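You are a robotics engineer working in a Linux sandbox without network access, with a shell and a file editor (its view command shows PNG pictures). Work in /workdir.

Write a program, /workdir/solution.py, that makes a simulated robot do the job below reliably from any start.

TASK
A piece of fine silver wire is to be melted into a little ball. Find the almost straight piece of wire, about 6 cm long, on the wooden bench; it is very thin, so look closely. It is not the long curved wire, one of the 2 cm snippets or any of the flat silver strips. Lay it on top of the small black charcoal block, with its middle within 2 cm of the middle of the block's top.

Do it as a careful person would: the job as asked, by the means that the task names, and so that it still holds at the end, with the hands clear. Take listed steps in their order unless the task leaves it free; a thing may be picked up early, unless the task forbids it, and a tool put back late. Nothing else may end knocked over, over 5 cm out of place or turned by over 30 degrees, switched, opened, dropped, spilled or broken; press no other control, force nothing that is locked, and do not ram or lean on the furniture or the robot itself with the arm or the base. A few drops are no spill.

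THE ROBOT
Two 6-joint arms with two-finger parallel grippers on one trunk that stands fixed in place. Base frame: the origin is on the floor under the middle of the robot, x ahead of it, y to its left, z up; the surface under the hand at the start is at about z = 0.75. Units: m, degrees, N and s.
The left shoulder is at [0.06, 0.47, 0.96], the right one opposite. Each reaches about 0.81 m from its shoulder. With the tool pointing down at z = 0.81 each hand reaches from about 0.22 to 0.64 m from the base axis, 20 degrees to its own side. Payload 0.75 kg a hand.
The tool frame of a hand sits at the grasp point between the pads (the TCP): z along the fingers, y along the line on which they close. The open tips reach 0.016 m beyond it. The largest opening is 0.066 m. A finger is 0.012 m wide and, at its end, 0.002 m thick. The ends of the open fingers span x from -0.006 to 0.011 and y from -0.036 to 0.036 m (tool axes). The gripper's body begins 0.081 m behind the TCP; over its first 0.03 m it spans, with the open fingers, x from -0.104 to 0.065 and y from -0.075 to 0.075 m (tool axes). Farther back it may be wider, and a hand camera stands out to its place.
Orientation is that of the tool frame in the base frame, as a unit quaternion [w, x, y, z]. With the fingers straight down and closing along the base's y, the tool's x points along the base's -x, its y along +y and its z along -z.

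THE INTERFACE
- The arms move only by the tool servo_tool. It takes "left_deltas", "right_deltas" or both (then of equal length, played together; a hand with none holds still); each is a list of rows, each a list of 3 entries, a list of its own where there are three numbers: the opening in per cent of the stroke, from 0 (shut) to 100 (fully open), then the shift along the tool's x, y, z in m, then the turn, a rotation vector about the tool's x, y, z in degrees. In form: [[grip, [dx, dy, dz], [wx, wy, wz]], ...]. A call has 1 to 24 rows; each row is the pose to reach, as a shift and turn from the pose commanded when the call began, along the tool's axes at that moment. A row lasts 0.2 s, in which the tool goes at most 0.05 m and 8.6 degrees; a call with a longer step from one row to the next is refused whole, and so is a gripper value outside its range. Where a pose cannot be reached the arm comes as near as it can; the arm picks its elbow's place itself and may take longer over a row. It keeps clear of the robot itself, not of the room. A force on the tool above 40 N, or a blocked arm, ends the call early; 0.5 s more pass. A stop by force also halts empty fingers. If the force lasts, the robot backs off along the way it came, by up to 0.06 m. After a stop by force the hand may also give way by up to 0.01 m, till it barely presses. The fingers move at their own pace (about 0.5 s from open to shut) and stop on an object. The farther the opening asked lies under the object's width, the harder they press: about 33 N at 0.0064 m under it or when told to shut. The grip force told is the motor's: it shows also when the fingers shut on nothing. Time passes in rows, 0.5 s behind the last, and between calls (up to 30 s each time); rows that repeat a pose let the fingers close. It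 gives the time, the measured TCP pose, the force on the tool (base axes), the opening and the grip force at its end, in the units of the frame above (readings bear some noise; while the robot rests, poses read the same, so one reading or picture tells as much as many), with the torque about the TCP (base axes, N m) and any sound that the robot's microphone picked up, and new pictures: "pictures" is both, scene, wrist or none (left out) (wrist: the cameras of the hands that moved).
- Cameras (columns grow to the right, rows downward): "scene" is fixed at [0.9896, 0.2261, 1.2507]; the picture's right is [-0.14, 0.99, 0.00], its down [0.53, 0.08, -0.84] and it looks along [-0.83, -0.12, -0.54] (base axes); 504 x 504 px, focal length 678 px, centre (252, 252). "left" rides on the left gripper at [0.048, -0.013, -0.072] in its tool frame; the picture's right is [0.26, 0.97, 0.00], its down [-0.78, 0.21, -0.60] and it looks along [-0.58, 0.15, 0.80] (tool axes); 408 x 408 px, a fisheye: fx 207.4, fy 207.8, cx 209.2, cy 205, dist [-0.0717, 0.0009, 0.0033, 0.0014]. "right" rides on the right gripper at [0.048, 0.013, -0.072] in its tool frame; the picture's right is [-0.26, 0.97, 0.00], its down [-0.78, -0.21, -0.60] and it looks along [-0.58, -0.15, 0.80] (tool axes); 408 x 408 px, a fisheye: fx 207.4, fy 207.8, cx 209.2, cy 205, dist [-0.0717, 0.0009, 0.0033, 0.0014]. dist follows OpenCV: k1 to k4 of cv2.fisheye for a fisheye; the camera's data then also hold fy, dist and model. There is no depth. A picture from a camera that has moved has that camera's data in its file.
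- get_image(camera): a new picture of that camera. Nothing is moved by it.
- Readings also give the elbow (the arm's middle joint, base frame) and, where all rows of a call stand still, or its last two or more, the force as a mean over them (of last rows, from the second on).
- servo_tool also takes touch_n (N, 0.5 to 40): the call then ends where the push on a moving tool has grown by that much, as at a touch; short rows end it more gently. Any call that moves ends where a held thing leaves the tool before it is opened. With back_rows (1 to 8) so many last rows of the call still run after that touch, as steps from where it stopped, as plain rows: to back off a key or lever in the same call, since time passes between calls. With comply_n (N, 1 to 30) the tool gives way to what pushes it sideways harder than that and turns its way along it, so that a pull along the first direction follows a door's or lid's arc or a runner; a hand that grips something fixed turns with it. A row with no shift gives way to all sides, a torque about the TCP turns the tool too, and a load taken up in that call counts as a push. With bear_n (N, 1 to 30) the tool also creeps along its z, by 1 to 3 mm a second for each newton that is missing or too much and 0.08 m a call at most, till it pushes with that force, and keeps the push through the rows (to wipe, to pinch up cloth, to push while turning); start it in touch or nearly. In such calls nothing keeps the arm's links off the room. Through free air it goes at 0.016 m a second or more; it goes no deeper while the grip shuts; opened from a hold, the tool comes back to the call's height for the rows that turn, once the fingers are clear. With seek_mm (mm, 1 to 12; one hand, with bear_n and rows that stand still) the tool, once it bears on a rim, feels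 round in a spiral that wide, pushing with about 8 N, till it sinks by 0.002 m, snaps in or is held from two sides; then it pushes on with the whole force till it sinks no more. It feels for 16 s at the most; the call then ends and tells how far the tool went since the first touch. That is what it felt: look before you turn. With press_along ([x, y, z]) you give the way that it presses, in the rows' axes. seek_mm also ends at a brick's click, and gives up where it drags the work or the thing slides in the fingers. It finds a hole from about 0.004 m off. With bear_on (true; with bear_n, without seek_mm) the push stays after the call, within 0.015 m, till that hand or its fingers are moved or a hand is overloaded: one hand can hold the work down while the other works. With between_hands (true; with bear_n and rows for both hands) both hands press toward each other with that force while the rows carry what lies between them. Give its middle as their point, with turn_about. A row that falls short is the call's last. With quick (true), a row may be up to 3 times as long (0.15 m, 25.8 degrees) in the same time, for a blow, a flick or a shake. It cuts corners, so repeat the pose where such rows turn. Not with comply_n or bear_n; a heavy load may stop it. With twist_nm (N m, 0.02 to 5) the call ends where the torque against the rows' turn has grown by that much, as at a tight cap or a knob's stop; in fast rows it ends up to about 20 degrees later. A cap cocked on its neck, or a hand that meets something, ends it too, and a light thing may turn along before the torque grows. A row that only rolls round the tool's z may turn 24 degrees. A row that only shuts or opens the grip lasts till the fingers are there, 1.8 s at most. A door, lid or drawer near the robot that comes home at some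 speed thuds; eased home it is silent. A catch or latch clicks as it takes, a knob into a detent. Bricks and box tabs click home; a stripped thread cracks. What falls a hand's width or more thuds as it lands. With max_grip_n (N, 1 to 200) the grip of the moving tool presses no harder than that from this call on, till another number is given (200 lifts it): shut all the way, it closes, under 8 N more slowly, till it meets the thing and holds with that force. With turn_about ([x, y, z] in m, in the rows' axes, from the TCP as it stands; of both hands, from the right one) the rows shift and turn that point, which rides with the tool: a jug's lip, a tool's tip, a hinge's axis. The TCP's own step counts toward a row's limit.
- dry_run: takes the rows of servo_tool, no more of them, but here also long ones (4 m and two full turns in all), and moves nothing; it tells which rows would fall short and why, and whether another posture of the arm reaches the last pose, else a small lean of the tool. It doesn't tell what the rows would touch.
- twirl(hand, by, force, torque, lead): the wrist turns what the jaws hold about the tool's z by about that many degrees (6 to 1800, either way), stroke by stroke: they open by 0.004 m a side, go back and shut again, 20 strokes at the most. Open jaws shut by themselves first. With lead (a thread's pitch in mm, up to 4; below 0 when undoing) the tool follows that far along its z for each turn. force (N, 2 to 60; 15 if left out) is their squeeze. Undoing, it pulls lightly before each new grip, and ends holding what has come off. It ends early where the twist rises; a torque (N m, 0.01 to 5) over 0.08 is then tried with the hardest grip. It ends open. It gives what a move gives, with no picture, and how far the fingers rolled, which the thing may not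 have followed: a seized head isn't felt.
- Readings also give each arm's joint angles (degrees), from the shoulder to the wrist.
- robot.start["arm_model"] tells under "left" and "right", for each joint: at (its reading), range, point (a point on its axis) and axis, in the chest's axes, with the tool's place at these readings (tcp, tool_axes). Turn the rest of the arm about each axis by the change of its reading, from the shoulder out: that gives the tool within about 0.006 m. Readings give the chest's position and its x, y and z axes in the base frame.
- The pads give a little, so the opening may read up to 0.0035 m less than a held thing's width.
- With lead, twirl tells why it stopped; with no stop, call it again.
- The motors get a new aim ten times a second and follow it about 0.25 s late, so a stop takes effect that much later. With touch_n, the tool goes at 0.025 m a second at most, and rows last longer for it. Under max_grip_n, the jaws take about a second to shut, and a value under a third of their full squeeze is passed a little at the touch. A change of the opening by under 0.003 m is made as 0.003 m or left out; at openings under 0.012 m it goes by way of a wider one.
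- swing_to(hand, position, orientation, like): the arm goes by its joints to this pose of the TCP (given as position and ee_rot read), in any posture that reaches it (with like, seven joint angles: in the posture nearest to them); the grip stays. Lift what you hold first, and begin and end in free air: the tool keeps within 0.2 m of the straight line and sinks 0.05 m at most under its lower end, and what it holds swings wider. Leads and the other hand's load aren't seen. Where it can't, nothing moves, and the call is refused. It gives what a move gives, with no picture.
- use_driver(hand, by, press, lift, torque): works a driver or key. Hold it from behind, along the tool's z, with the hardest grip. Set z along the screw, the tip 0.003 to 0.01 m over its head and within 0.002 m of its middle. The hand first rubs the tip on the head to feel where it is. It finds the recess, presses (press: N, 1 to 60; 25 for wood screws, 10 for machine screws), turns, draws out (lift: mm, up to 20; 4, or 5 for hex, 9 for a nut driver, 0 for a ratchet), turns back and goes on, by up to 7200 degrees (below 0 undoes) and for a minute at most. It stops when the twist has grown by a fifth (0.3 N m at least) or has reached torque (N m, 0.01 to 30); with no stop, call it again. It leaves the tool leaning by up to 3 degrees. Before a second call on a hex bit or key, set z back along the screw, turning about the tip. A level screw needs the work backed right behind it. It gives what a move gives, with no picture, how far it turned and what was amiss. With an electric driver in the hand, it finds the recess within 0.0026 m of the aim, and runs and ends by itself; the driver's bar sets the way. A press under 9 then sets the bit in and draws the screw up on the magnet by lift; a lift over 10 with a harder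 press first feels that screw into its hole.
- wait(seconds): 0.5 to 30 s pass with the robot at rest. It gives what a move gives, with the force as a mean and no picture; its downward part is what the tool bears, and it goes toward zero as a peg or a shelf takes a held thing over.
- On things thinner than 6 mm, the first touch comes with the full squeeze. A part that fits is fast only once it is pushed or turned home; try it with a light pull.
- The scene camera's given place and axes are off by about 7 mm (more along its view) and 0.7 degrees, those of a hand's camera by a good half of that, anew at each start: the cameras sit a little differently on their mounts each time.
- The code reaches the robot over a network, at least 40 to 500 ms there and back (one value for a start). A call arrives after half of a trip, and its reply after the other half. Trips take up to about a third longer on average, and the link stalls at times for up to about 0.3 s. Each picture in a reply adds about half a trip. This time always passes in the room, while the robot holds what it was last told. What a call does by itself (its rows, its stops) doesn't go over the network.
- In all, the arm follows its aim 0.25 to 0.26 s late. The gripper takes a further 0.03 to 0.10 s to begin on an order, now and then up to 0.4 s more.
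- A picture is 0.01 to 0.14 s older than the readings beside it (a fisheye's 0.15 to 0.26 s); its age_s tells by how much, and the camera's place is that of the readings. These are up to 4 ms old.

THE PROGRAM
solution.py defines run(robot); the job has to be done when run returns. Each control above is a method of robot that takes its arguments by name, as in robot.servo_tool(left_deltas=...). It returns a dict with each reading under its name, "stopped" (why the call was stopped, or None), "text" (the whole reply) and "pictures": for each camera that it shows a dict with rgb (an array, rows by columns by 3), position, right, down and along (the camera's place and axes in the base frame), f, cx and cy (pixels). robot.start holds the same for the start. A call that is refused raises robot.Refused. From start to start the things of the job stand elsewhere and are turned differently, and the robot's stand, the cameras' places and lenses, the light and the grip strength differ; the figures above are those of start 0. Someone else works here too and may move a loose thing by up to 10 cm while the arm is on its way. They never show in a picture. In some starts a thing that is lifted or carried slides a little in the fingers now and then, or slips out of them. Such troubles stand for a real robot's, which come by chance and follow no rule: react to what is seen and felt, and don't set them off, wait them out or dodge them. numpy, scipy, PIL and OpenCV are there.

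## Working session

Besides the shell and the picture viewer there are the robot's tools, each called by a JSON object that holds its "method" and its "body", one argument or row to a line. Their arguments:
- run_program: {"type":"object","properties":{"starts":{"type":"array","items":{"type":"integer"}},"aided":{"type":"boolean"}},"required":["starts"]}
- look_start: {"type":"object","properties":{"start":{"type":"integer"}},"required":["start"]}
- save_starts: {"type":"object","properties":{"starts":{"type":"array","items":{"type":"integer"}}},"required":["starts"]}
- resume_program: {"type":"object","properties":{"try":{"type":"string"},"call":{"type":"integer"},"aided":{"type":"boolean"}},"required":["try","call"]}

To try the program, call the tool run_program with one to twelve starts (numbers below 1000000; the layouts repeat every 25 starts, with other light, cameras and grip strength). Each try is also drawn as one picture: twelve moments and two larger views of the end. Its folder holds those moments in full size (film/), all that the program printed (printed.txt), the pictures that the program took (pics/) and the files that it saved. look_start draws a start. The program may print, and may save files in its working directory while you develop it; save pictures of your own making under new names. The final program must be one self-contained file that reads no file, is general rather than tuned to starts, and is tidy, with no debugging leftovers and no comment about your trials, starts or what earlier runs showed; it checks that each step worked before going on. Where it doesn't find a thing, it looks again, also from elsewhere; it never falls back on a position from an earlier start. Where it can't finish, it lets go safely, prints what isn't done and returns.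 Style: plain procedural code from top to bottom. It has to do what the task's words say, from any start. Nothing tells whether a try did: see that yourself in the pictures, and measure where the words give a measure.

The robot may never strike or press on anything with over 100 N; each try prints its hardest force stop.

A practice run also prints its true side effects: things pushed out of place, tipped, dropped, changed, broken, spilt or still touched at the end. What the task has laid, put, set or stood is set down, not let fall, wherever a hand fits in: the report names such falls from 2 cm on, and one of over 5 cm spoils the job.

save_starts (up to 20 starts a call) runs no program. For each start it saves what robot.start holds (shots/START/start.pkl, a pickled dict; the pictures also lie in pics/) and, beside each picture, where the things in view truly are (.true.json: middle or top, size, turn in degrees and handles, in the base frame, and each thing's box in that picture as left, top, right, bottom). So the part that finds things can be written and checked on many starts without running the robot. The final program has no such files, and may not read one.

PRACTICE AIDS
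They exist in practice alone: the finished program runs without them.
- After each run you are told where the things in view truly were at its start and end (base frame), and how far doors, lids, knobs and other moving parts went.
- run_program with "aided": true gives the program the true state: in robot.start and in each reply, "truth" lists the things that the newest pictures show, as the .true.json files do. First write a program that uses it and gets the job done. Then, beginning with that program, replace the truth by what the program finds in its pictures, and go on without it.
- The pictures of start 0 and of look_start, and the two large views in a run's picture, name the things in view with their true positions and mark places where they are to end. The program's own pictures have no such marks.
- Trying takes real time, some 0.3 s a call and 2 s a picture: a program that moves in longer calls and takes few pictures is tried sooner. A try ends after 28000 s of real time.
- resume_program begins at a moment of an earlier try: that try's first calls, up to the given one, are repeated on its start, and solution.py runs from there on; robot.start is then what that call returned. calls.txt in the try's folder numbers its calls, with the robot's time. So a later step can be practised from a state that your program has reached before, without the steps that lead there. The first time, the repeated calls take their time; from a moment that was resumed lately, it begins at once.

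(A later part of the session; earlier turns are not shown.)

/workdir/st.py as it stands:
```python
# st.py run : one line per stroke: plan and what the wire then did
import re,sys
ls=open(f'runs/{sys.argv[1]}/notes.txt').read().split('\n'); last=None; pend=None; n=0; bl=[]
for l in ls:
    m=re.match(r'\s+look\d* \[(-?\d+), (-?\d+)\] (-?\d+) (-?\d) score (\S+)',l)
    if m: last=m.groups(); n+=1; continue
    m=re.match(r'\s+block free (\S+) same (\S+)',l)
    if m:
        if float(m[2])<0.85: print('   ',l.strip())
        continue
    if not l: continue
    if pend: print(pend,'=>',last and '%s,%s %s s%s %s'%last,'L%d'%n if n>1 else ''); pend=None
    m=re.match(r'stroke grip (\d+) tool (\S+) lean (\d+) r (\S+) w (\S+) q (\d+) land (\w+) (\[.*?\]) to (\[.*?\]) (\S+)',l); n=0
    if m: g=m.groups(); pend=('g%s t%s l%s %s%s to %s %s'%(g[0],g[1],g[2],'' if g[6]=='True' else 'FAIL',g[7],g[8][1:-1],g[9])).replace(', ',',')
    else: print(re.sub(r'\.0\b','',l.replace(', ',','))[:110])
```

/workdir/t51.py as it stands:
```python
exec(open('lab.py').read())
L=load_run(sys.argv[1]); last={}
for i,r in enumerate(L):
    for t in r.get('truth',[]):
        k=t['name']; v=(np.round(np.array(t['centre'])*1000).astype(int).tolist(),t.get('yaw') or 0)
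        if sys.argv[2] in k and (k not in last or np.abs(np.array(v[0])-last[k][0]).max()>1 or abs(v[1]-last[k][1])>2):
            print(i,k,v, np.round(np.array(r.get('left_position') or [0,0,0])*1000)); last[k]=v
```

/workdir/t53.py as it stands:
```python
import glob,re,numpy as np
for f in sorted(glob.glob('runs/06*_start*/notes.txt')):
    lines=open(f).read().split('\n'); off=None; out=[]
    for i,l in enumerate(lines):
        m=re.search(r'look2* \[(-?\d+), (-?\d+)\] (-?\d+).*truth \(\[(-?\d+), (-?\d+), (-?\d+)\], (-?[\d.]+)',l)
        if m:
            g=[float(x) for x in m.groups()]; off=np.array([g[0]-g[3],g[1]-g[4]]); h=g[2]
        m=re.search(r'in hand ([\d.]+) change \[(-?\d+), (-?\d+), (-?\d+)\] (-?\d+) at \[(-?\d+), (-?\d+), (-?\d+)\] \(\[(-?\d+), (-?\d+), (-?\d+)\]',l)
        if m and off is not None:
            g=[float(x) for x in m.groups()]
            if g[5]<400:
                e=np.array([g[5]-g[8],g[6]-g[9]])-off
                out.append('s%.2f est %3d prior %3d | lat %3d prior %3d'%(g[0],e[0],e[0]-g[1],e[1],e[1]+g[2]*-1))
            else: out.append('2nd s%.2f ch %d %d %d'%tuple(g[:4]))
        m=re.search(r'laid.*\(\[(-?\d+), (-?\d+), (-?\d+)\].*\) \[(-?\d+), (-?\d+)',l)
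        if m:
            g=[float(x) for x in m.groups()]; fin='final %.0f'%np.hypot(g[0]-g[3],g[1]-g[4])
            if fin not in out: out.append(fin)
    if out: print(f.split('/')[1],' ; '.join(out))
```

{"method": "run_program", "body": {
  "starts": [247,272,224,236,234,235,237,242,243],
  "aided": true
}}

```text
start 247: the program ran to its end; ended at 668 s after 370 calls; force stops 1, the hardest at 40 N; side effects: none; picture: runs/069_start247/film.png
truly, at the start (base frame, m): short silver wire middle [0.514, 0.209, 0.75], turned -90.0 degrees; charcoal block middle [0.458, 0.131, 0.76], turned -42.0 degrees; third hand jaw middle [0.58, 0.439, 0.826], turned to -0.0 degrees (shut 0.0, open 10.0); third hand arm middle [0.59, 0.401, 0.818], turned to 0.0 degrees (shut -25.0, open 50.0); brass tweezers arm middle [0.439, 0.327, 0.755], turned to -0.0 degrees (shut 0.0, open 4.0); long silver offcut middle [0.38, 0.331, 0.75], turned -90.0 degrees; short silver offcut middle [0.394, 0.328, 0.75], turned -90.0 degrees; brass tweezers middle [0.44, 0.321, 0.755], turned 46.0 degrees; soldering block middle [0.408, 0.556, 0.786], turned -69.0 degrees; third hand swivel middle [0.61, 0.371, 0.818], turned to 0.0 degrees (shut -80.0, open 80.0); silver bezel strip middle [0.328, 0.304, 0.751], turned -90.0 degrees; soldering pick middle [0.434, 0.277, 0.754], turned 43.0 degrees; first silver bezel strip bend middle [0.336, 0.286, 0.75], turned to 0.0 degrees (shut 0.0, open 80.0); soldering board middle [0.451, 0.565, 0.771], turned -90.0 degrees; second silver bezel strip bend middle [0.345, 0.27, 0.75], turned to 0.0 degrees (shut 0.0, open 80.0); silver star plate middle [0.486, 0.276, 0.75], turned -90.0 degrees
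truly, at the end (base frame, m): short silver wire middle [0.463, 0.131, 0.77], turned -71.0 degrees; charcoal block middle [0.456, 0.13, 0.76], turned -44.0 degrees; torch igniter button middle [0.585, 0.025, 0.897], slid to -0.0 (shut 0.0, open 0.005); butane blowtorch middle [0.585, 0.041, 0.821], turned -90.0 degrees; second long silver wire bend middle [0.414, 0.129, 0.75], turned to 0.0 degrees (shut 0.0, open 80.0); thin silver offcut middle [0.447, 0.186, 0.75], turned -90.0 degrees; first long silver wire bend middle [0.417, 0.165, 0.75], turned to 0.0 degrees (shut 0.0, open 80.0); third long silver wire bend middle [0.393, 0.101, 0.75], turned to 0.0 degrees (shut 0.0, open 80.0); red stone middle [0.475, 0.214, 0.752], turned -60.0 degrees; white stone middle [0.47, 0.213, 0.751], turned -90.0 degrees; silver star plate middle [0.47, 0.215, 0.75], turned -90.0 degrees; opal stone middle [0.468, 0.237, 0.751], turned -90.0 degrees; purple stone middle [0.466, 0.243, 0.752], turned -90.0 degrees; silver star plate middle [0.464, 0.244, 0.75], turned -90.0 degrees; opal stone middle [0.468, 0.248, 0.751], turned -90.0 degrees; soldering pick middle [0.434, 0.277, 0.754], turned 43.0 degrees
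truly, parts that move: third hand jaw turns from 0 (shut) to 10 (open) degrees: -0 at the start, -0 to -0 on the way, -0 at the end; third hand arm turns from -25 (shut) to 50 (open) degrees: 0 at the start, 0 to 0 on the way, 0 at the end; brass tweezers arm turns from 0 (shut) to 4 (open) degrees: -0 at the start, -0 to -0 on the way, -0 at the end; third hand swivel turns from -80 (shut) to 80 (open) degrees: 0 at the start, 0 to 0 on the way, 0 at the end; first silver bezel strip bend turns from 0 (shut) to 80 (open) degrees: 0 at the start, 0 to 0 on the way, 0 at the end; second silver bezel strip bend turns from 0 (shut) to 80 (open) degrees: 0 at the start, 0 to 0 on the way, 0 at the end; torch igniter button slides from 0 (shut) to 5 (open) mm: -0 at the start, -0 to -0 on the way, -0 at the end; torch gas knob turns from 0 (shut) to 120 (open) degrees: 0 at the start, 0 to 0 on the way, 0 at the end
Done: the wire lies on the charcoal block.

start 272: the program ran to its end; ended at 455 s after 285 calls; force stops 0; side effects: none; picture: runs/069_start272/film.png
truly, at the start (base frame, m): short silver wire middle [0.514, 0.208, 0.75], turned -90.0 degrees; charcoal block middle [0.458, 0.131, 0.76], turned -42.0 degrees; first silver bezel strip bend middle [0.336, 0.286, 0.75], turned to 0.0 degrees (shut 0.0, open 80.0); second silver bezel strip bend middle [0.345, 0.27, 0.75], turned to 0.0 degrees (shut 0.0, open 80.0); silver bezel strip middle [0.328, 0.304, 0.751], turned -90.0 degrees; third silver bezel strip bend middle [0.352, 0.254, 0.751], turned to 0.0 degrees (shut 0.0, open 80.0); fourth silver bezel strip bend middle [0.358, 0.241, 0.752], turned to 0.0 degrees (shut 0.0, open 80.0); long silver offcut middle [0.38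, 0.331, 0.75], turned -90.0 degrees; soldering pick middle [0.434, 0.277, 0.754], turned 43.0 degrees; short silver offcut middle [0.394, 0.328, 0.75], turned -90.0 degrees; brass tweezers middle [0.44, 0.321, 0.755], turned 46.0 degrees; brass tweezers arm middle [0.439, 0.327, 0.755], turned to -0.0 degrees (shut 0.0, open 4.0); steel bench block middle [0.35, -0.2, 0.76], turned -86.0 degrees; silver star plate middle [0.464, 0.243, 0.75], turned -90.0 degrees; torch igniter button middle [0.585, 0.025, 0.897], slid to -0.0 (shut 0.0, open 0.005); silver star plate middle [0.487, 0.276, 0.75], turned -90.0 degrees
truly, at the end (base frame, m): short silver wire middle [0.462, 0.132, 0.77], turned -67.0 degrees; charcoal block middle [0.458, 0.131, 0.76], turned -42.0 degrees; torch igniter button middle [0.585, 0.025, 0.897], slid to -0.0 (shut 0.0, open 0.005); torch gas knob middle [0.585, 0.0, 0.875], turned to 0.0 degrees (shut 0.0, open 120.0); butane blowtorch middle [0.585, 0.041, 0.821], turned -90.0 degrees; thin silver offcut middle [0.447, 0.186, 0.75], turned -90.0 degrees; red stone middle [0.475, 0.214, 0.752], turned -60.0 degrees; white stone middle [0.47, 0.213, 0.751], turned -90.0 degrees; silver star plate middle [0.47, 0.215, 0.75], turned -90.0 degrees; second long silver wire bend middle [0.368, 0.101, 0.75], turned to 0.0 degrees (shut 0.0, open 80.0); opal stone middle [0.468, 0.237, 0.751], turned -90.0 degrees; purple stone middle [0.466, 0.242, 0.752], turned -90.0 degrees; silver star plate middle [0.464, 0.243, 0.75], turned -90.0 degrees; opal stone middle [0.468, 0.248, 0.751], turned -90.0 degrees; green stone middle [0.467, 0.251, 0.751], turned -90.0 degrees; third long silver wire bend middle [0.346, 0.074, 0.75], turned to 0.0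 degrees (shut 0.0, open 80.0)
truly, parts that move: first silver bezel strip bend turns from 0 (shut) to 80 (open) degrees: 0 at the start, 0 to 0 on the way, 0 at the end; second silver bezel strip bend turns from 0 (shut) to 80 (open) degrees: 0 at the start, 0 to 0 on the way, 0 at the end; third silver bezel strip bend turns from 0 (shut) to 80 (open) degrees: 0 at the start, 0 to 0 on the way, 0 at the end; fourth silver bezel strip bend turns from 0 (shut) to 80 (open) degrees: 0 at the start, 0 to 0 on the way, 0 at the end; brass tweezers arm turns from 0 (shut) to 4 (open) degrees: -0 at the start, -0 to -0 on the way, -0 at the end; torch igniter button slides from 0 (shut) to 5 (open) mm: -0 at the start, -0 to -0 on the way, -0 at the end; torch gas knob turns from 0 (shut) to 120 (open) degrees: 0 at the start, 0 to 0 on the way, 0 at the end; third long silver wire bend turns from 0 (shut) to 80 (open) degrees: -0 at the start, -0 to -0 on the way, 0 at the end
Done: the wire lies on the charcoal block.

start 224: the program ran to its end; ended at 286 s after 173 calls; force stops 0; side effects: none; picture: runs/069_start224/film.png
truly, at the start (base frame, m): short silver wire middle [0.35, 0.096, 0.75], turned -90.0 degrees; charcoal block middle [0.496, 0.032, 0.76], turned 116.0 degrees; third hand jaw middle [0.58, 0.389, 0.826], turned to -0.0 degrees (shut 0.0, open 10.0); third hand arm middle [0.59, 0.351, 0.818], turned to 0.0 degrees (shut -25.0, open 50.0); brass tweezers arm middle [0.439, 0.277, 0.755], turned to -0.0 degrees (shut 0.0, open 4.0); brass tweezers middle [0.44, 0.271, 0.755], turned 46.0 degrees; short silver offcut middle [0.394, 0.278, 0.75], turned -90.0 degrees; long silver offcut middle [0.38, 0.281,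 0.75], turned -90.0 degrees; soldering pick middle [0.434, 0.227, 0.754], turned 43.0 degrees; torch igniter button middle [0.585, -0.025, 0.897], slid to -0.0 (shut 0.0, open 0.005); silver star plate middle [0.487, 0.226, 0.75], turned -90.0 degrees; torch gas knob middle [0.585, -0.05, 0.875], turned to 0.0 degrees (shut 0.0, open 120.0); steel bench block middle [0.35, -0.25, 0.76], turned -86.0 degrees; silver bezel strip middle [0.328, 0.254, 0.751], turned -90.0 degrees; silver star plate middle [0.464, 0.193, 0.75], turned -90.0 degrees; first silver bezel strip bend middle [0.336, 0.236, 0.75], turned to 0.0 degrees (shut 0.0, open 80.0)
truly, at the end (base frame, m): short silver wire middle [0.497, 0.029, 0.77], turned 98.0 degrees; charcoal block middle [0.496, 0.032, 0.76], turned 116.0 degrees; torch gas knob middle [0.585, -0.05, 0.875], turned to 0.0 degrees (shut 0.0, open 120.0); butane blowtorch middle [0.585, -0.009, 0.821], turned -90.0 degrees; first long silver wire bend middle [0.418, 0.114, 0.75], turned to -0.0 degrees (shut 0.0, open 80.0); thin silver offcut middle [0.447, 0.136, 0.75], turned -90.0 degrees; silver star plate middle [0.47, 0.165, 0.75], turned -90.0 degrees; long silver wire middle [0.403, 0.146, 0.75], turned -90.0 degrees; felt tray middle [0.54, -0.18, 0.756], turned -90.0 degrees; silver star plate middle [0.464, 0.193, 0.75], turned -90.0 degrees; lilac case lid middle [0.728, 0.146, 0.822], turned to -0.0 degrees (shut 0.0, open 105.0); silver star plate middle [0.487, 0.226, 0.75], turned -90.0 degrees; soldering pick middle [0.434, 0.227, 0.754], turned 43.0 degrees; steel bench block middle [0.35, -0.25, 0.76], turned -86.0 degrees; fourth silver bezel strip bend middle [0.358, 0.191, 0.752], turned to 0.0 degrees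 (shut 0.0, open 80.0); lilac case middle [0.729, 0.146, 0.784], turned -90.0 degrees
truly, parts that move: third hand jaw turns from 0 (shut) to 10 (open) degrees: -0 at the start, -0 to -0 on the way, -0 at the end; third hand arm turns from -25 (shut) to 50 (open) degrees: 0 at the start, 0 to 0 on the way, 0 at the end; brass tweezers arm turns from 0 (shut) to 4 (open) degrees: -0 at the start, -0 to -0 on the way, -0 at the end; torch igniter button slides from 0 (shut) to 5 (open) mm: -0 at the start, -0 to -0 on the way, -0 at the end; torch gas knob turns from 0 (shut) to 120 (open) degrees: 0 at the start, 0 to 0 on the way, 0 at the end; first silver bezel strip bend turns from 0 (shut) to 80 (open) degrees: 0 at the start, 0 to 0 on the way, 0 at the end; second silver bezel strip bend turns from 0 (shut) to 80 (open) degrees: 0 at the start, 0 to 0 on the way, 0 at the end; third silver bezel strip bend turns from 0 (shut) to 80 (open) degrees: 0 at the start, 0 to 0 on the way, 0 at the end
Done: the wire lies on the charcoal block.

start 236: the program ran to its end; ended at 357 s after 206 calls; force stops 0; side effects: none; picture: runs/069_start236/film.png
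truly, at the start (base frame, m): short silver wire middle [0.446, 0.06, 0.75], turned -90.0 degrees; charcoal block middle [0.578, 0.056, 0.76], turned 2.0 degrees; silver bezel strip middle [0.328, 0.204, 0.751], turned -90.0 degrees; long silver offcut middle [0.38, 0.231, 0.75], turned -90.0 degrees; first silver bezel strip bend middle [0.336, 0.186, 0.75], turned to 0.0 degrees (shut 0.0, open 80.0); short silver offcut middle [0.394, 0.228, 0.75], turned -90.0 degrees; second silver bezel strip bend middle [0.345, 0.17, 0.75], turned to 0.0 degrees (shut 0.0, open 80.0); brass tweezers middle [0.44, 0.221, 0.755], turned 46.0 degrees; third silver bezel strip bend middle [0.352, 0.154, 0.751], turned to 0.0 degrees (shut 0.0, open 80.0); brass tweezers arm middle [0.439, 0.227, 0.755], turned to -0.0 degrees (shut 0.0, open 4.0); torch igniter button middle [0.585, -0.075, 0.897], slid to -0.0 (shut 0.0, open 0.005); fourth silver bezel strip bend middle [0.358, 0.141, 0.752], turned to 0.0 degrees (shut 0.0, open 80.0); soldering pick middle [0.434, 0.177, 0.754], turned 43.0 degrees; torch gas knob middle [0.585, -0.1, 0.875], turned to 0.0 degrees (shut 0.0, open 120.0); silver star plate middle [0.464, 0.143, 0.75], turned -90.0 degrees; silver star plate middle [0.487, 0.176, 0.75], turned -90.0 degrees
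truly, at the end (base frame, m): short silver wire middle [0.582, 0.056, 0.77], turned 37.0 degrees; charcoal block middle [0.578, 0.056, 0.76], turned 2.0 degrees; torch igniter button middle [0.585, -0.075, 0.897], slid to -0.0 (shut 0.0, open 0.005); lilac case lid middle [0.728, 0.096, 0.822], turned to -0.0 degrees (shut 0.0, open 105.0); torch gas knob middle [0.585, -0.1, 0.875], turned to 0.0 degrees (shut 0.0, open 120.0); butane blowtorch middle [0.585, -0.059, 0.821], turned -90.0 degrees; lilac case middle [0.729, 0.096, 0.784], turned -90.0 degrees; third hand swivel middle [0.61, 0.271, 0.818], turned to 0.0 degrees (shut -80.0, open 80.0); silver star plate middle [0.47, 0.115, 0.75], turned -90.0 degrees; silver star plate middle [0.487, 0.176, 0.75], turned -90.0 degrees; silver star plate middle [0.464, 0.143, 0.75], turned -90.0 degrees; thin silver offcut middle [0.447, 0.086, 0.75], turned -90.0 degrees; third hand arm middle [0.59, 0.301, 0.818], turned to 0.0 degrees (shut -25.0, open 50.0); third hand stand middle [0.611, 0.272, 0.781], turned -90.0 degrees; soldering pick middle [0.434, 0.177, 0.754], turned 43.0 degrees; brass tweezers middle [0.44, 0.221, 0.755], turned 46.0 degrees
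truly, parts that move: first silver bezel strip bend turns from 0 (shut) to 80 (open) degrees: 0 at the start, 0 to 0 on the way, 0 at the end; second silver bezel strip bend turns from 0 (shut) to 80 (open) degrees: 0 at the start, 0 to 0 on the way, 0 at the end; third silver bezel strip bend turns from 0 (shut) to 80 (open) degrees: 0 at the start, 0 to 0 on the way, 0 at the end; brass tweezers arm turns from 0 (shut) to 4 (open) degrees: -0 at the start, -0 to -0 on the way, -0 at the end; torch igniter button slides from 0 (shut) to 5 (open) mm: -0 at the start, -0 to -0 on the way, -0 at the end; fourth silver bezel strip bend turns from 0 (shut) to 80 (open) degrees: 0 at the start, 0 to 0 on the way, 0 at the end; torch gas knob turns from 0 (shut) to 120 (open) degrees: 0 at the start, 0 to 0 on the way, 0 at the end; third hand jaw turns from 0 (shut) to 10 (open) degrees: -0 at the start, -0 to -0 on the way, -0 at the end
Done: the wire lies on the charcoal block.

start 234: the program ran to its end; ended at 603 s after 346 calls; force stops 0; side effects: none; picture: runs/069_start234/film.png
truly, at the start (base frame, m): short silver wire middle [0.52, 0.035, 0.75], turned -90.0 degrees; charcoal block middle [0.595, 0.082, 0.76], turned -176.0 degrees; soldering pick middle [0.434, 0.227, 0.754], turned 43.0 degrees; brass tweezers middle [0.44, 0.271, 0.755], turned 46.0 degrees; third silver bezel strip bend middle [0.352, 0.204, 0.751], turned to 0.0 degrees (shut 0.0, open 80.0); fourth silver bezel strip bend middle [0.358, 0.191, 0.752], turned to 0.0 degrees (shut 0.0, open 80.0); second silver bezel strip bend middle [0.345, 0.22, 0.75], turned to 0.0 degrees (shut 0.0, open 80.0); short silver offcut middle [0.394, 0.278, 0.75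], turned -90.0 degrees; first silver bezel strip bend middle [0.336, 0.236, 0.75], turned to 0.0 degrees (shut 0.0, open 80.0); long silver offcut middle [0.38, 0.281, 0.75], turned -90.0 degrees; brass tweezers arm middle [0.439, 0.277, 0.755], turned to -0.0 degrees (shut 0.0, open 4.0); silver bezel strip middle [0.328, 0.254, 0.751], turned -90.0 degrees; silver star plate middle [0.464, 0.193, 0.75], turned -90.0 degrees; silver star plate middle [0.487, 0.226, 0.75], turned -90.0 degrees; steel bench block middle [0.35, -0.25, 0.76], turned -86.0 degrees; silver star plate middle [0.47, 0.165, 0.75], turned -90.0 degrees
truly, at the end (base frame, m): short silver wire middle [0.601, 0.076, 0.77], turned -152.0 degrees; charcoal block middle [0.595, 0.082, 0.76], turned -176.0 degrees; torch igniter button middle [0.585, -0.025, 0.897], slid to -0.0 (shut 0.0, open 0.005); silver star plate middle [0.47, 0.165, 0.75], turned -90.0 degrees; torch gas knob middle [0.585, -0.05, 0.875], turned to 0.0 degrees (shut 0.0, open 120.0); butane blowtorch middle [0.585, -0.009, 0.821], turned -90.0 degrees; silver star plate middle [0.464, 0.193, 0.75], turned -90.0 degrees; thin silver offcut middle [0.447, 0.136, 0.75], turned -90.0 degrees; silver star plate middle [0.487, 0.226, 0.75], turned -90.0 degrees; lilac case lid middle [0.728, 0.146, 0.822], turned to -0.0 degrees (shut 0.0, open 105.0); first long silver wire bend middle [0.418, 0.114, 0.75], turned to -0.0 degrees (shut 0.0, open 80.0); soldering pick middle [0.434, 0.227, 0.754], turned 43.0 degrees; brass tweezers middle [0.44, 0.271, 0.755], turned 46.0 degrees; lilac case middle [0.729, 0.146, 0.784], turned -90.0 degrees; brass tweezers arm middle [0.439, 0.277, 0.755], turned to -0.0 degrees (shut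 0.0, open 4.0); third hand stand middle [0.611, 0.322, 0.781], turned -90.0 degrees
truly, parts that move: third silver bezel strip bend turns from 0 (shut) to 80 (open) degrees: 0 at the start, 0 to 0 on the way, 0 at the end; fourth silver bezel strip bend turns from 0 (shut) to 80 (open) degrees: 0 at the start, 0 to 0 on the way, 0 at the end; second silver bezel strip bend turns from 0 (shut) to 80 (open) degrees: 0 at the start, 0 to 0 on the way, 0 at the end; first silver bezel strip bend turns from 0 (shut) to 80 (open) degrees: 0 at the start, 0 to 0 on the way, 0 at the end; brass tweezers arm turns from 0 (shut) to 4 (open) degrees: -0 at the start, -0 to -0 on the way, -0 at the end; third hand jaw turns from 0 (shut) to 10 (open) degrees: -0 at the start, -0 to -0 on the way, -0 at the end; torch igniter button slides from 0 (shut) to 5 (open) mm: -0 at the start, -0 to -0 on the way, -0 at the end; torch gas knob turns from 0 (shut) to 120 (open) degrees: 0 at the start, 0 to 0 on the way, 0 at the end
Done: the wire lies on the charcoal block.

start 235: the program ran to its end; ended at 427 s after 262 calls; force stops 0; side effects: none; picture: runs/069_start235/film.png
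truly, at the start (base frame, m): short silver wire middle [0.404, 0.121, 0.75], turned -90.0 degrees; charcoal block middle [0.537, 0.136, 0.76], turned -84.0 degrees; torch igniter button middle [0.585, -0.025, 0.897], slid to -0.0 (shut 0.0, open 0.005); torch gas knob middle [0.585, -0.05, 0.875], turned to 0.0 degrees (shut 0.0, open 120.0); steel bench block middle [0.35, -0.25, 0.76], turned -86.0 degrees; silver bezel strip middle [0.328, 0.254, 0.751], turned -90.0 degrees; first silver bezel strip bend middle [0.336, 0.236, 0.75], turned to 0.0 degrees (shut 0.0, open 80.0); narrow silver ring middle [0.515, -0.13, 0.756], turned -90.0 degrees; second silver bezel strip bend middle [0.345, 0.22, 0.75], turned to 0.0 degrees (shut 0.0, open 80.0); third silver bezel strip bend middle [0.352, 0.204, 0.751], turned to 0.0 degrees (shut 0.0, open 80.0); long silver offcut middle [0.38, 0.281, 0.75], turned -90.0 degrees; butane blowtorch middle [0.585, -0.009, 0.821], turned -90.0 degrees; blackened silver ring middle [0.51, -0.162, 0.757], turned -90.0 degrees; fourth silver bezel strip bend middle [0.358, 0.191, 0.752], turned to 0.0 degrees (shut 0.0, open 80.0); short silver offcut middle [0.394, 0.278, 0.75], turned -90.0 degrees; brass tweezers middle [0.44, 0.271, 0.755], turned 46.0 degrees
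truly, at the end (base frame, m): short silver wire middle [0.538, 0.141, 0.77], turned 118.0 degrees; charcoal block middle [0.537, 0.136, 0.76], turned -84.0 degrees; torch igniter button middle [0.585, -0.025, 0.897], slid to -0.0 (shut 0.0, open 0.005); butane blowtorch middle [0.585, -0.009, 0.821], turned -90.0 degrees; red stone middle [0.475, 0.164, 0.752], turned -60.0 degrees; white stone middle [0.47, 0.163, 0.751], turned -90.0 degrees; silver star plate middle [0.47, 0.165, 0.75], turned -90.0 degrees; blue stone middle [0.469, 0.165, 0.751], turned -90.0 degrees; thin silver offcut middle [0.447, 0.136, 0.75], turned -90.0 degrees; silver star plate middle [0.464, 0.193, 0.75], turned -90.0 degrees; first long silver wire bend middle [0.422, 0.114, 0.75], turned to -0.0 degrees (shut 0.0, open 80.0); lilac case lid middle [0.728, 0.146, 0.822], turned to -0.0 degrees (shut 0.0, open 105.0); second long silver wire bend middle [0.42, 0.079, 0.75], turned to 0.1 degrees (shut 0.0, open 80.0); silver star plate middle [0.487, 0.226, 0.75], turned -90.0 degrees; long silver wire middle [0.407, 0.146, 0.75], turned -89.0 degrees; soldering pick middle [0.434, 0.227, 0.754], turned 43.0 degrees
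truly, parts that move: torch igniter button slides from 0 (shut) to 5 (open) mm: -0 at the start, -0 to -0 on the way, -0 at the end; torch gas knob turns from 0 (shut) to 120 (open) degrees: 0 at the start, 0 to 0 on the way, 0 at the end; first silver bezel strip bend turns from 0 (shut) to 80 (open) degrees: 0 at the start, 0 to 0 on the way, 0 at the end; second silver bezel strip bend turns from 0 (shut) to 80 (open) degrees: 0 at the start, 0 to 0 on the way, 0 at the end; third silver bezel strip bend turns from 0 (shut) to 80 (open) degrees: 0 at the start, 0 to 0 on the way, 0 at the end; fourth silver bezel strip bend turns from 0 (shut) to 80 (open) degrees: 0 at the start, 0 to 0 on the way, 0 at the end; brass tweezers arm turns from 0 (shut) to 4 (open) degrees: -0 at the start, -0 to -0 on the way, -0 at the end; third hand jaw turns from 0 (shut) to 10 (open) degrees: -0 at the start, -0 to -0 on the way, -0 at the end
Done: the wire lies on the charcoal block.

start 237: the program ran to its end; ended at 439 s after 224 calls; force stops 0; side effects: none; picture: runs/069_start237/film.png
truly, at the start (base frame, m): short silver wire middle [0.406, 0.025, 0.751], turned -89.0 degrees; charcoal block middle [0.457, 0.107, 0.76], turned -120.0 degrees; third hand arm middle [0.59, 0.351, 0.818], turned to 0.0 degrees (shut -25.0, open 50.0); third hand jaw middle [0.58, 0.389, 0.826], turned to -0.0 degrees (shut 0.0, open 10.0); brass tweezers arm middle [0.439, 0.277, 0.755], turned to -0.0 degrees (shut 0.0, open 4.0); third hand swivel middle [0.61, 0.321, 0.818], turned to 0.0 degrees (shut -80.0, open 80.0); brass tweezers middle [0.44, 0.271, 0.755], turned 46.0 degrees; short silver offcut middle [0.394, 0.278, 0.75], turned -90.0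 degrees; long silver offcut middle [0.38, 0.281, 0.75], turned -90.0 degrees; soldering pick middle [0.434, 0.227, 0.754], turned 43.0 degrees; silver star plate middle [0.486, 0.226, 0.75], turned -90.0 degrees; silver star plate middle [0.464, 0.194, 0.75], turned -90.0 degrees; first silver bezel strip bend middle [0.336, 0.236, 0.75], turned to 0.0 degrees (shut 0.0, open 80.0); silver bezel strip middle [0.328, 0.254, 0.751], turned -90.0 degrees; second silver bezel strip bend middle [0.345, 0.22, 0.75], turned to 0.0 degrees (shut 0.0, open 80.0); silver star plate middle [0.47, 0.165, 0.75], turned -90.0 degrees
truly, at the end (base frame, m): short silver wire middle [0.454, 0.105, 0.771], turned 38.0 degrees; charcoal block middle [0.457, 0.107, 0.76], turned -120.0 degrees; torch igniter button middle [0.585, -0.025, 0.897], slid to -0.0 (shut 0.0, open 0.005); torch gas knob middle [0.585, -0.05, 0.875], turned to 0.0 degrees (shut 0.0, open 120.0); second long silver wire bend middle [0.413, 0.08, 0.75], turned to 0.0 degrees (shut 0.0, open 80.0); first long silver wire bend middle [0.417, 0.115, 0.75], turned to -0.0 degrees (shut 0.0, open 80.0); thin silver offcut middle [0.447, 0.136, 0.75], turned -90.0 degrees; long silver wire middle [0.403, 0.147, 0.75], turned -91.0 degrees; white stone middle [0.47, 0.163, 0.751], turned -90.0 degrees; blue stone middle [0.468, 0.165, 0.751], turned -90.0 degrees; butane blowtorch middle [0.585, -0.009, 0.821], turned -90.0 degrees; red stone middle [0.475, 0.164, 0.752], turned -60.0 degrees; silver star plate middle [0.47, 0.165, 0.75], turned -90.0 degrees; silver star plate middle [0.464, 0.194, 0.75], turned -90.0 degrees; soldering pick middle [0.434, 0.227, 0.754], turned 43.0 degrees; fourth silver bezel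 strip bend middle [0.358, 0.191, 0.752], turned to 0.0 degrees (shut 0.0, open 80.0)
truly, parts that move: third hand arm turns from -25 (shut) to 50 (open) degrees: 0 at the start, 0 to 0 on the way, 0 at the end; third hand jaw turns from 0 (shut) to 10 (open) degrees: -0 at the start, -0 to -0 on the way, -0 at the end; brass tweezers arm turns from 0 (shut) to 4 (open) degrees: -0 at the start, -0 to -0 on the way, -0 at the end; third hand swivel turns from -80 (shut) to 80 (open) degrees: 0 at the start, 0 to 0 on the way, 0 at the end; first silver bezel strip bend turns from 0 (shut) to 80 (open) degrees: 0 at the start, 0 to 0 on the way, 0 at the end; second silver bezel strip bend turns from 0 (shut) to 80 (open) degrees: 0 at the start, 0 to 0 on the way, 0 at the end; torch igniter button slides from 0 (shut) to 5 (open) mm: -0 at the start, -0 to -0 on the way, -0 at the end; torch gas knob turns from 0 (shut) to 120 (open) degrees: 0 at the start, 0 to 0 on the way, 0 at the end
Done: the wire lies on the charcoal block.

start 242: the program ran to its end; ended at 318 s after 163 calls; force stops 0; side effects: none; picture: runs/069_start242/film.png
truly, at the start (base frame, m): charcoal block middle [0.614, 0.194, 0.76], turned 53.0 degrees; long silver offcut middle [0.38, 0.281, 0.75], turned -90.0 degrees; steel bench block middle [0.35, -0.25, 0.76], turned -86.0 degrees; short silver offcut middle [0.394, 0.278, 0.75], turned -90.0 degrees; brass tweezers middle [0.44, 0.271, 0.755], turned 46.0 degrees; brass tweezers arm middle [0.439, 0.277, 0.755], turned to -0.0 degrees (shut 0.0, open 4.0); silver bezel strip middle [0.328, 0.254, 0.751], turned -90.0 degrees; first silver bezel strip bend middle [0.336, 0.236, 0.75], turned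 to 0.0 degrees (shut 0.0, open 80.0); soldering pick middle [0.434, 0.227, 0.754], turned 43.0 degrees; second silver bezel strip bend middle [0.345, 0.22, 0.75], turned to 0.0 degrees (shut 0.0, open 80.0); third silver bezel strip bend middle [0.352, 0.204, 0.751], turned to 0.0 degrees (shut 0.0, open 80.0); torch igniter button middle [0.585, -0.025, 0.897], slid to -0.0 (shut 0.0, open 0.005); third hand jaw middle [0.58, 0.389, 0.826], turned to -0.0 degrees (shut 0.0, open 10.0); fourth silver bezel strip bend middle [0.358, 0.191, 0.752], turned to 0.0 degrees (shut 0.0, open 80.0); third hand arm middle [0.59, 0.351, 0.818], turned to 0.0 degrees (shut -25.0, open 50.0); torch gas knob middle [0.585, -0.05, 0.875], turned to 0.0 degrees (shut 0.0, open 120.0)
truly, at the end (base frame, m): short silver wire middle [0.624, 0.193, 0.77], turned -124.0 degrees; charcoal block middle [0.613, 0.195, 0.76], turned 54.0 degrees; third hand swivel middle [0.61, 0.321, 0.818], turned to 0.0 degrees (shut -80.0, open 80.0); third hand arm middle [0.59, 0.351, 0.818], turned to 0.0 degrees (shut -25.0, open 50.0); lilac case lid middle [0.728, 0.147, 0.822], turned to -0.0 degrees (shut 0.0, open 105.0); steel heat shield middle [0.711, 0.295, 0.785], turned -90.0 degrees; third hand stand middle [0.61, 0.322, 0.781], turned -90.0 degrees; lilac case middle [0.728, 0.147, 0.784], turned -90.0 degrees; white stone middle [0.49, 0.231, 0.751], turned -90.0 degrees; pink stone middle [0.489, 0.225, 0.752], turned -90.0 degrees; white stone middle [0.49, 0.219, 0.751], turned -90.0 degrees; silver star plate middle [0.486, 0.226, 0.75], turned -90.0 degrees; torch igniter button middle [0.585, -0.025, 0.897], slid to -0.0 (shut 0.0, open 0.005); silver star plate middle [0.464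, 0.194, 0.75], turned -90.0 degrees; brass tweezers arm middle [0.439, 0.277, 0.755], turned to -0.0 degrees (shut 0.0, open 4.0); brass tweezers middle [0.44, 0.271, 0.755], turned 46.0 degrees
truly, parts that move: brass tweezers arm turns from 0 (shut) to 4 (open) degrees: -0 at the start, -0 to -0 on the way, -0 at the end; first silver bezel strip bend turns from 0 (shut) to 80 (open) degrees: 0 at the start, 0 to 0 on the way, 0 at the end; second silver bezel strip bend turns from 0 (shut) to 80 (open) degrees: 0 at the start, 0 to 0 on the way, 0 at the end; third silver bezel strip bend turns from 0 (shut) to 80 (open) degrees: 0 at the start, 0 to 0 on the way, 0 at the end; torch igniter button slides from 0 (shut) to 5 (open) mm: -0 at the start, -0 to -0 on the way, -0 at the end; third hand jaw turns from 0 (shut) to 10 (open) degrees: -0 at the start, -0 to -0 on the way, -0 at the end; fourth silver bezel strip bend turns from 0 (shut) to 80 (open) degrees: 0 at the start, 0 to 0 on the way, 0 at the end; third hand arm turns from -25 (shut) to 50 (open) degrees: 0 at the start, 0 to 0 on the way, 0 at the end
Done: the wire lies on the charcoal block.

start 243: the program ran to its end; ended at 396 s after 235 calls; force stops 1, the hardest at 40 N; side effects: none; picture: runs/069_start243/film.png
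truly, at the start (base frame, m): charcoal block middle [0.62, 0.153, 0.76], turned -93.0 degrees; fourth silver bezel strip bend middle [0.358, 0.241, 0.752], turned to 0.0 degrees (shut 0.0, open 80.0); steel bench block middle [0.35, -0.2, 0.76], turned -86.0 degrees; third silver bezel strip bend middle [0.352, 0.254, 0.751], turned to 0.0 degrees (shut 0.0, open 80.0); second silver bezel strip bend middle [0.345, 0.27, 0.75], turned to 0.0 degrees (shut 0.0, open 80.0); soldering pick middle [0.434, 0.277, 0.754], turned 43.0 degrees; thin silver offcut middle [0.447, 0.186, 0.75], turned -90.0 degrees; first silver bezel strip bend middle [0.336, 0.286, 0.75], turned to 0.0 degrees (shut 0.0, open 80.0); blackened silver ring middle [0.51, -0.112, 0.757], turned -90.0 degrees; silver star plate middle [0.47, 0.215, 0.75], turned -90.0 degrees; silver star plate middle [0.464, 0.243, 0.75], turned -90.0 degrees; narrow silver ring middle [0.515, -0.08, 0.756], turned -90.0 degrees; silver bezel strip middle [0.328, 0.304, 0.751], turned -90.0 degrees; silver sheet middle [0.514, -0.17, 0.754], turned -84.0 degrees; brass tweezers middle [0.44, 0.321, 0.755], turned 46.0 degrees; torch gas knob middle [0.585, 0.0, 0.875], turned to 0.0 degrees (shut 0.0, open 120.0)
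truly, at the end (base frame, m): short silver wire middle [0.623, 0.153, 0.77], turned 101.0 degrees; charcoal block middle [0.62, 0.153, 0.76], turned -93.0 degrees; torch igniter button middle [0.585, 0.025, 0.897], slid to -0.0 (shut 0.0, open 0.005); torch gas knob middle [0.585, 0.0, 0.875], turned to 0.0 degrees (shut 0.0, open 120.0); butane blowtorch middle [0.585, 0.041, 0.821], turned -90.0 degrees; lilac case lid middle [0.728, 0.196, 0.822], turned to -0.0 degrees (shut 0.0, open 105.0); lilac case middle [0.729, 0.196, 0.784], turned -90.0 degrees; silver star plate middle [0.47, 0.215, 0.75], turned -90.0 degrees; silver star plate middle [0.464, 0.243, 0.75], turned -90.0 degrees; third hand swivel middle [0.61, 0.371, 0.818], turned to 0.0 degrees (shut -80.0, open 80.0); silver star plate middle [0.487, 0.276, 0.75], turned -90.0 degrees; wide silver ring middle [0.56, -0.08, 0.76], turned -90.0 degrees; steel heat shield middle [0.712, 0.345, 0.785], turned -90.0 degrees; narrow silver ring middle [0.515, -0.08, 0.756], turned -90.0 degrees; third hand arm middle [0.59, 0.401, 0.818], turned to 0.0 degrees (shut -25.0, open 50.0); butane can middle [0.77, -0.1, 0.833], turned -90.0 degrees
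truly, parts that move: fourth silver bezel strip bend turns from 0 (shut) to 80 (open) degrees: 0 at the start, 0 to 0 on the way, 0 at the end; third silver bezel strip bend turns from 0 (shut) to 80 (open) degrees: 0 at the start, 0 to 0 on the way, 0 at the end; second silver bezel strip bend turns from 0 (shut) to 80 (open) degrees: 0 at the start, 0 to 0 on the way, 0 at the end; first silver bezel strip bend turns from 0 (shut) to 80 (open) degrees: 0 at the start, 0 to 0 on the way, 0 at the end; torch gas knob turns from 0 (shut) to 120 (open) degrees: 0 at the start, 0 to 0 on the way, 0 at the end; brass tweezers arm turns from 0 (shut) to 4 (open) degrees: -0 at the start, -0 to -0 on the way, -0 at the end; torch igniter button slides from 0 (shut) to 5 (open) mm: -0 at the start, -0 to -0 on the way, -0 at the end; third hand jaw turns from 0 (shut) to 10 (open) degrees: -0 at the start, -0 to -0 on the way, -0 at the end
Done: the wire lies on the charcoal block.
```

```bash
cd /workdir; cp -r src src_bak069; python3 t51.py 069_start272 "long silver wire" | grep -v bend | cut -c1-100; python3 st.py 069_start272 | grep -v "block free"; python3 st.py 069_start247 | grep -v "block free"; python3 st.py 069_start243 | grep -v "block free"; python3 t53.py | grep ^069
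```

```text
5 long silver wire ([403, 196, 750], -90.0) [0 0 0]
169 long silver wire ([400, 194, 750], -87.0) [410. 220. 766.]
180 long silver wire ([395, 192, 750], -87.0) [403. 220. 766.]
181 long silver wire ([392, 190, 750], -87.0) [399. 218. 766.]
182 long silver wire ([382, 185, 750], -88.0) [388. 212. 766.]
193 long silver wire ([376, 182, 750], -88.0) [382. 210. 766.]
194 long silver wire ([370, 176, 750], -88.0) [373. 202. 766.]
207 long silver wire ([368, 174, 750], -87.0) [346. 184. 766.]
208 long silver wire ([360, 166, 750], -92.0) [337. 178. 766.]
210 long silver wire ([358, 168, 750], -92.0) [338. 176. 777.]
222 long silver wire ([361, 168, 750], -94.0) [325. 183. 766.]
tips [ 0.9 -2.6 20.7] 0.9
survey 8 block [462,128,750] -40 0.39 torch 12 [[588,22]] [590,75] edge 255
guesses 0.93[516,202] 0.50[377,-31] 0.41[491,265] 0.40[383,321]
g52 t25 l0 [0,1,2] to 516,209 -88 => 517,208 -89 s1 0.82 
g52 t1 l0 [1,0,1] to 517,252 -90 => 518,250 -89 s1 0.88 
g52 t1 l0 [1,-1,1] to 517,294 -90 => 514,294 -89 s1 0.77 
g52 t1 l0 [0,0,2] to 514,318 -105 => 519,325 -103 s1 0.73 
g52 t-13 l0 [0,-1,2] to 518,322 -131 => 518,324 -126 s1 0.89 
g52 t-36 l0 [-1,0,2] to 487,296 -135 => 489,299 -135 s1 0.88 
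g52 t-44 l0 [0,1,1] to 463,270 -135 => 463,269 -137 s1 0.92 
g52 t-47 l0 [0,-1,1] to 434,238 -136 => 439,238 -135 s1 0.86 
g52 t-45 l1 [-1,3,1] to 408,219 -150 => 412,221 -150 s1 0.91 
g52 t-60 l0 [-1,0,1] to 388,207 -150 => 387,209 -150 s1 0.81 
g52 t-60 l1 [-1,1,1] to 366,190 -150 => 366,193 -150 s1 0.87 
g52 t-60 l0 [0,0,1] to 338,175 -159 => 339,176 -160 s1 0.83 
g52 t-70 l1 [-1,1,1] to 325,177 -180 => 331,180 -183 s1 0.59 
g52 t-93 l1 [-1,-1,1] to 285,180 -180 => 282,178 -178 s1 0.61 
g0 t-88 l0 [0,-2,1] to 264,178 -178 => 262,180 -176 s-1 0.63 
pinch 0.0009 0.5 ([256,186,749],-177,90)
pinch 0 28.4 ([256,186,749],-177,90)
gripped [-1,0,-13] overhang 22
  in hand 0.68 change [0,-1,0] -4 at [321,190,796] ([315,194,794],-178,89)
lay strain 0.3
  in hand 0.62 change [-1,-2,-5] 2 at [455,138,801] ([453,142,794],-44,88)
  block seen 0.77 [1,1,0]
tool -42 22 block [462,128,750] [458,131,760]
down [0,0,0] ([462,134,780],-45,88)
loose 0.004 ([462,132,770],-67,0)
laid 0.68 [0,-2,0] ([462,132,770],-67,0) [458,131,760]
  block seen 0.77 [-1,-1,0]
tips [ 5.2 -2.8 14.4] 0.2
survey 8 block [465,130,750] -40 0.57 torch 18 [[594,26]] [592,79] edge 255
guesses 0.89[517,208] 0.48[378,-28] 0.42[478,315] 0.40[591,135]
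g52 t23 l1 [2,2,2] to 517,201 -90 => 518,199 -92 s1 0.75 
g52 t-2 l0 [0,0,2] to 517,153 -90 => 518,153 -85 s1 0.61 
g52 t-175 l1 [1,0,2] to 516,119 -105 => 516,122 -108 s1 0.49 L3
g0 t-174 l16 [1,0,2] to 506,93 -108 => 507,92 -108 s1 0.64 L2
g0 t-173 l8 [0,1,2] to 495,64 -108 => 496,65 -105 s1 0.50 L2
g52 t165 l12 [1,0,3] to 483,69 -105 => 496,65 -105 s1 0.50 
STOPPED 133 stopped in row 3 (left hand): the force on the tool passed its limit a
g52 t164 l12 [1,1,3] to 480,70 -106 => 491,65 -105 s1 0.54 L2
g52 t165 l1 [1,2,2] to 480,53 -112 => 477,50 -113 s1 0.79 
g52 t156 l2 [0,2,3] to 471,58 -112 => 469,55 -112 s1 0.81 
g52 t158 l1 [-1,1,3] to 459,56 -113 => 459,53 -114 s1 0.86 
g52 t156 l0 [0,0,2] to 453,61 -113 => 450,58 -115 s1 0.83 
g52 t155 l0 [0,1,2] to 440,56 -112 => 439,54 -116 s1 0.77 
g52 t-27 l0 [1,4,2] to 435,52 -138 => 434,47 -140 s1 0.84 
g52 t-49 l1 [-1,3,2] to 396,30 -171 => 396,28 -162 s1 0.77 
g52 t-72 l0 [0,3,2] to 364,27 -180 => 360,30 -159 s1 0.84 
g52 t-68 l0 [0,1,2] to 357,30 -178 => 349,29 -178 s1 0.72 
g52 t-87 l1 [0,0,2] to 304,30 -180 => 304,29 -180 s1 0.82 
g52 t-90 l1 [-1,2,2] to 286,30 -180 => 288,33 -180 s1 0.84 
g0 t-90 l0 [-1,0,2] to 264,33 -180 => 269,35 -177 s1 0.75 
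pinch 0 0.3 ([264,28,750],146,0)
pinch 0 7.1 ([264,31,751],151,2)
gripped [-2,0,-12] overhang 14
  in hand 0.67 change [0,5,0] -10 at [330,36,794] ([324,37,794],151,2)
lay strain 0.3
  in hand 0.47 change [-2,-3,-6] 4 at [470,136,800] ([470,138,794],-70,12)
  block seen 0.83 [-3,-2,0]
tool -36 20 block [465,130,750] [455,130,760]
down [-1,0,-1] ([462,131,779],-70,11)
loose 0.004 ([463,131,770],-71,0)
laid 0.34 [2,0,0] ([463,131,770],-71,0) [456,130,760]
  block seen 0.84 [1,1,0]
tips [ 1.3 -0.5 16. ] 0.5
survey 8 block [622,157,750] -90 0.61 torch 24 [[588,31]] [595,83] edge 250
guesses 0.75[446,61] 0.50[425,306] 0.48[472,320] 0.43[664,-2]
g52 t-157 l0 [0,2,2] to 442,63 -45 => 442,64 -45 s1 0.82 
g52 t-135 l1 [-2,1,2] to 441,63 -16 => 437,67 -22 s1 0.80 
g52 t-112 l1 [3,-3,2] to 432,64 -5 => 433,73 -13 s1 0.89 
g52 t-103 l1 [1,0,2] to 426,68 -1 => 430,71 -7 s1 0.87 
g52 t-97 l0 [-1,-1,2] to 418,66 0 => 423,69 0 s1 0.88 
g52 t-90 l1 [3,-1,2] to 404,61 0 => 408,63 1 s1 0.89 
g52 t-89 l0 [1,0,2] to 364,60 0 => 366,58 -3 s1 0.88 
g52 t-93 l0 [1,0,2] to 322,57 0 => 366,58 -3 s1 0.88 
STOPPED 160 stopped in row 6 (left hand): the force on the tool passed its limit a
g52 t-87 l0 [-2,1,2] to 304,57 0 => 305,58 2 s1 0.79 
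g52 t-88 l1 [2,-2,2] to 280,57 0 => 283,57 0 s1 0.86 
g0 t-90 l0 [1,-2,2] to 260,57 0 => 260,59 -2 s1 0.75 
pinch 0 0.1 ([261,56,750],-21,0)
pinch 0 7.9 ([261,56,752],-17,22)
gripped [1,-4,-9] overhang 19
  in hand 0.73 change [0,1,0] 4 at [318,60,789] ([320,57,790],-17,22)
lay strain 2.2
  in hand 0.51 change [0,0,-2] 4 at [616,161,793] ([614,158,792],52,16)
  block seen 0.88 [0,0,0]
tool -118 40 block [622,157,750] [620,153,760]
down [0,0,2] ([621,155,782],51,17)
loose 0.004 ([623,153,770],101,180)
laid 0.45 [-1,2,0] ([623,153,770],101,180) [620,153,760]
  block seen 0.88 [0,0,0]
069_start224 s0.69 est  -1 prior  -1 | lat   1 prior   3 ; 2nd s0.46 ch -1 1 -6 ; final 3
069_start234 s0.78 est  -1 prior  -1 | lat   1 prior  -3 ; 2nd s0.63 ch -1 -1 -4 ; final 8
069_start235 s0.62 est   0 prior   0 | lat  -1 prior   1 ; 2nd s0.45 ch -1 0 -5 ; final 5
069_start236 s0.71 est   0 prior   0 | lat  -2 prior  -3 ; 2nd s0.59 ch -1 1 -4 ; final 4
069_start237 s0.80 est   0 prior   0 | lat  -1 prior   2 ; 2nd s0.60 ch 0 1 -3 ; final 4
069_start242 s0.75 est  -1 prior  -2 | lat  -1 prior   5 ; 2nd s0.56 ch -1 0 -6 ; final 11
069_start243 s0.73 est  -1 prior  -1 | lat   1 prior   0 ; 2nd s0.51 ch 0 0 -2 ; final 3
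069_start247 s0.67 est   0 prior   0 | lat   0 prior  -5 ; 2nd s0.47 ch -2 -3 -6 ; final 7
069_start272 s0.68 est   1 prior   1 | lat   3 prior   4 ; 2nd s0.62 ch -1 -2 -5 ; final 4
```

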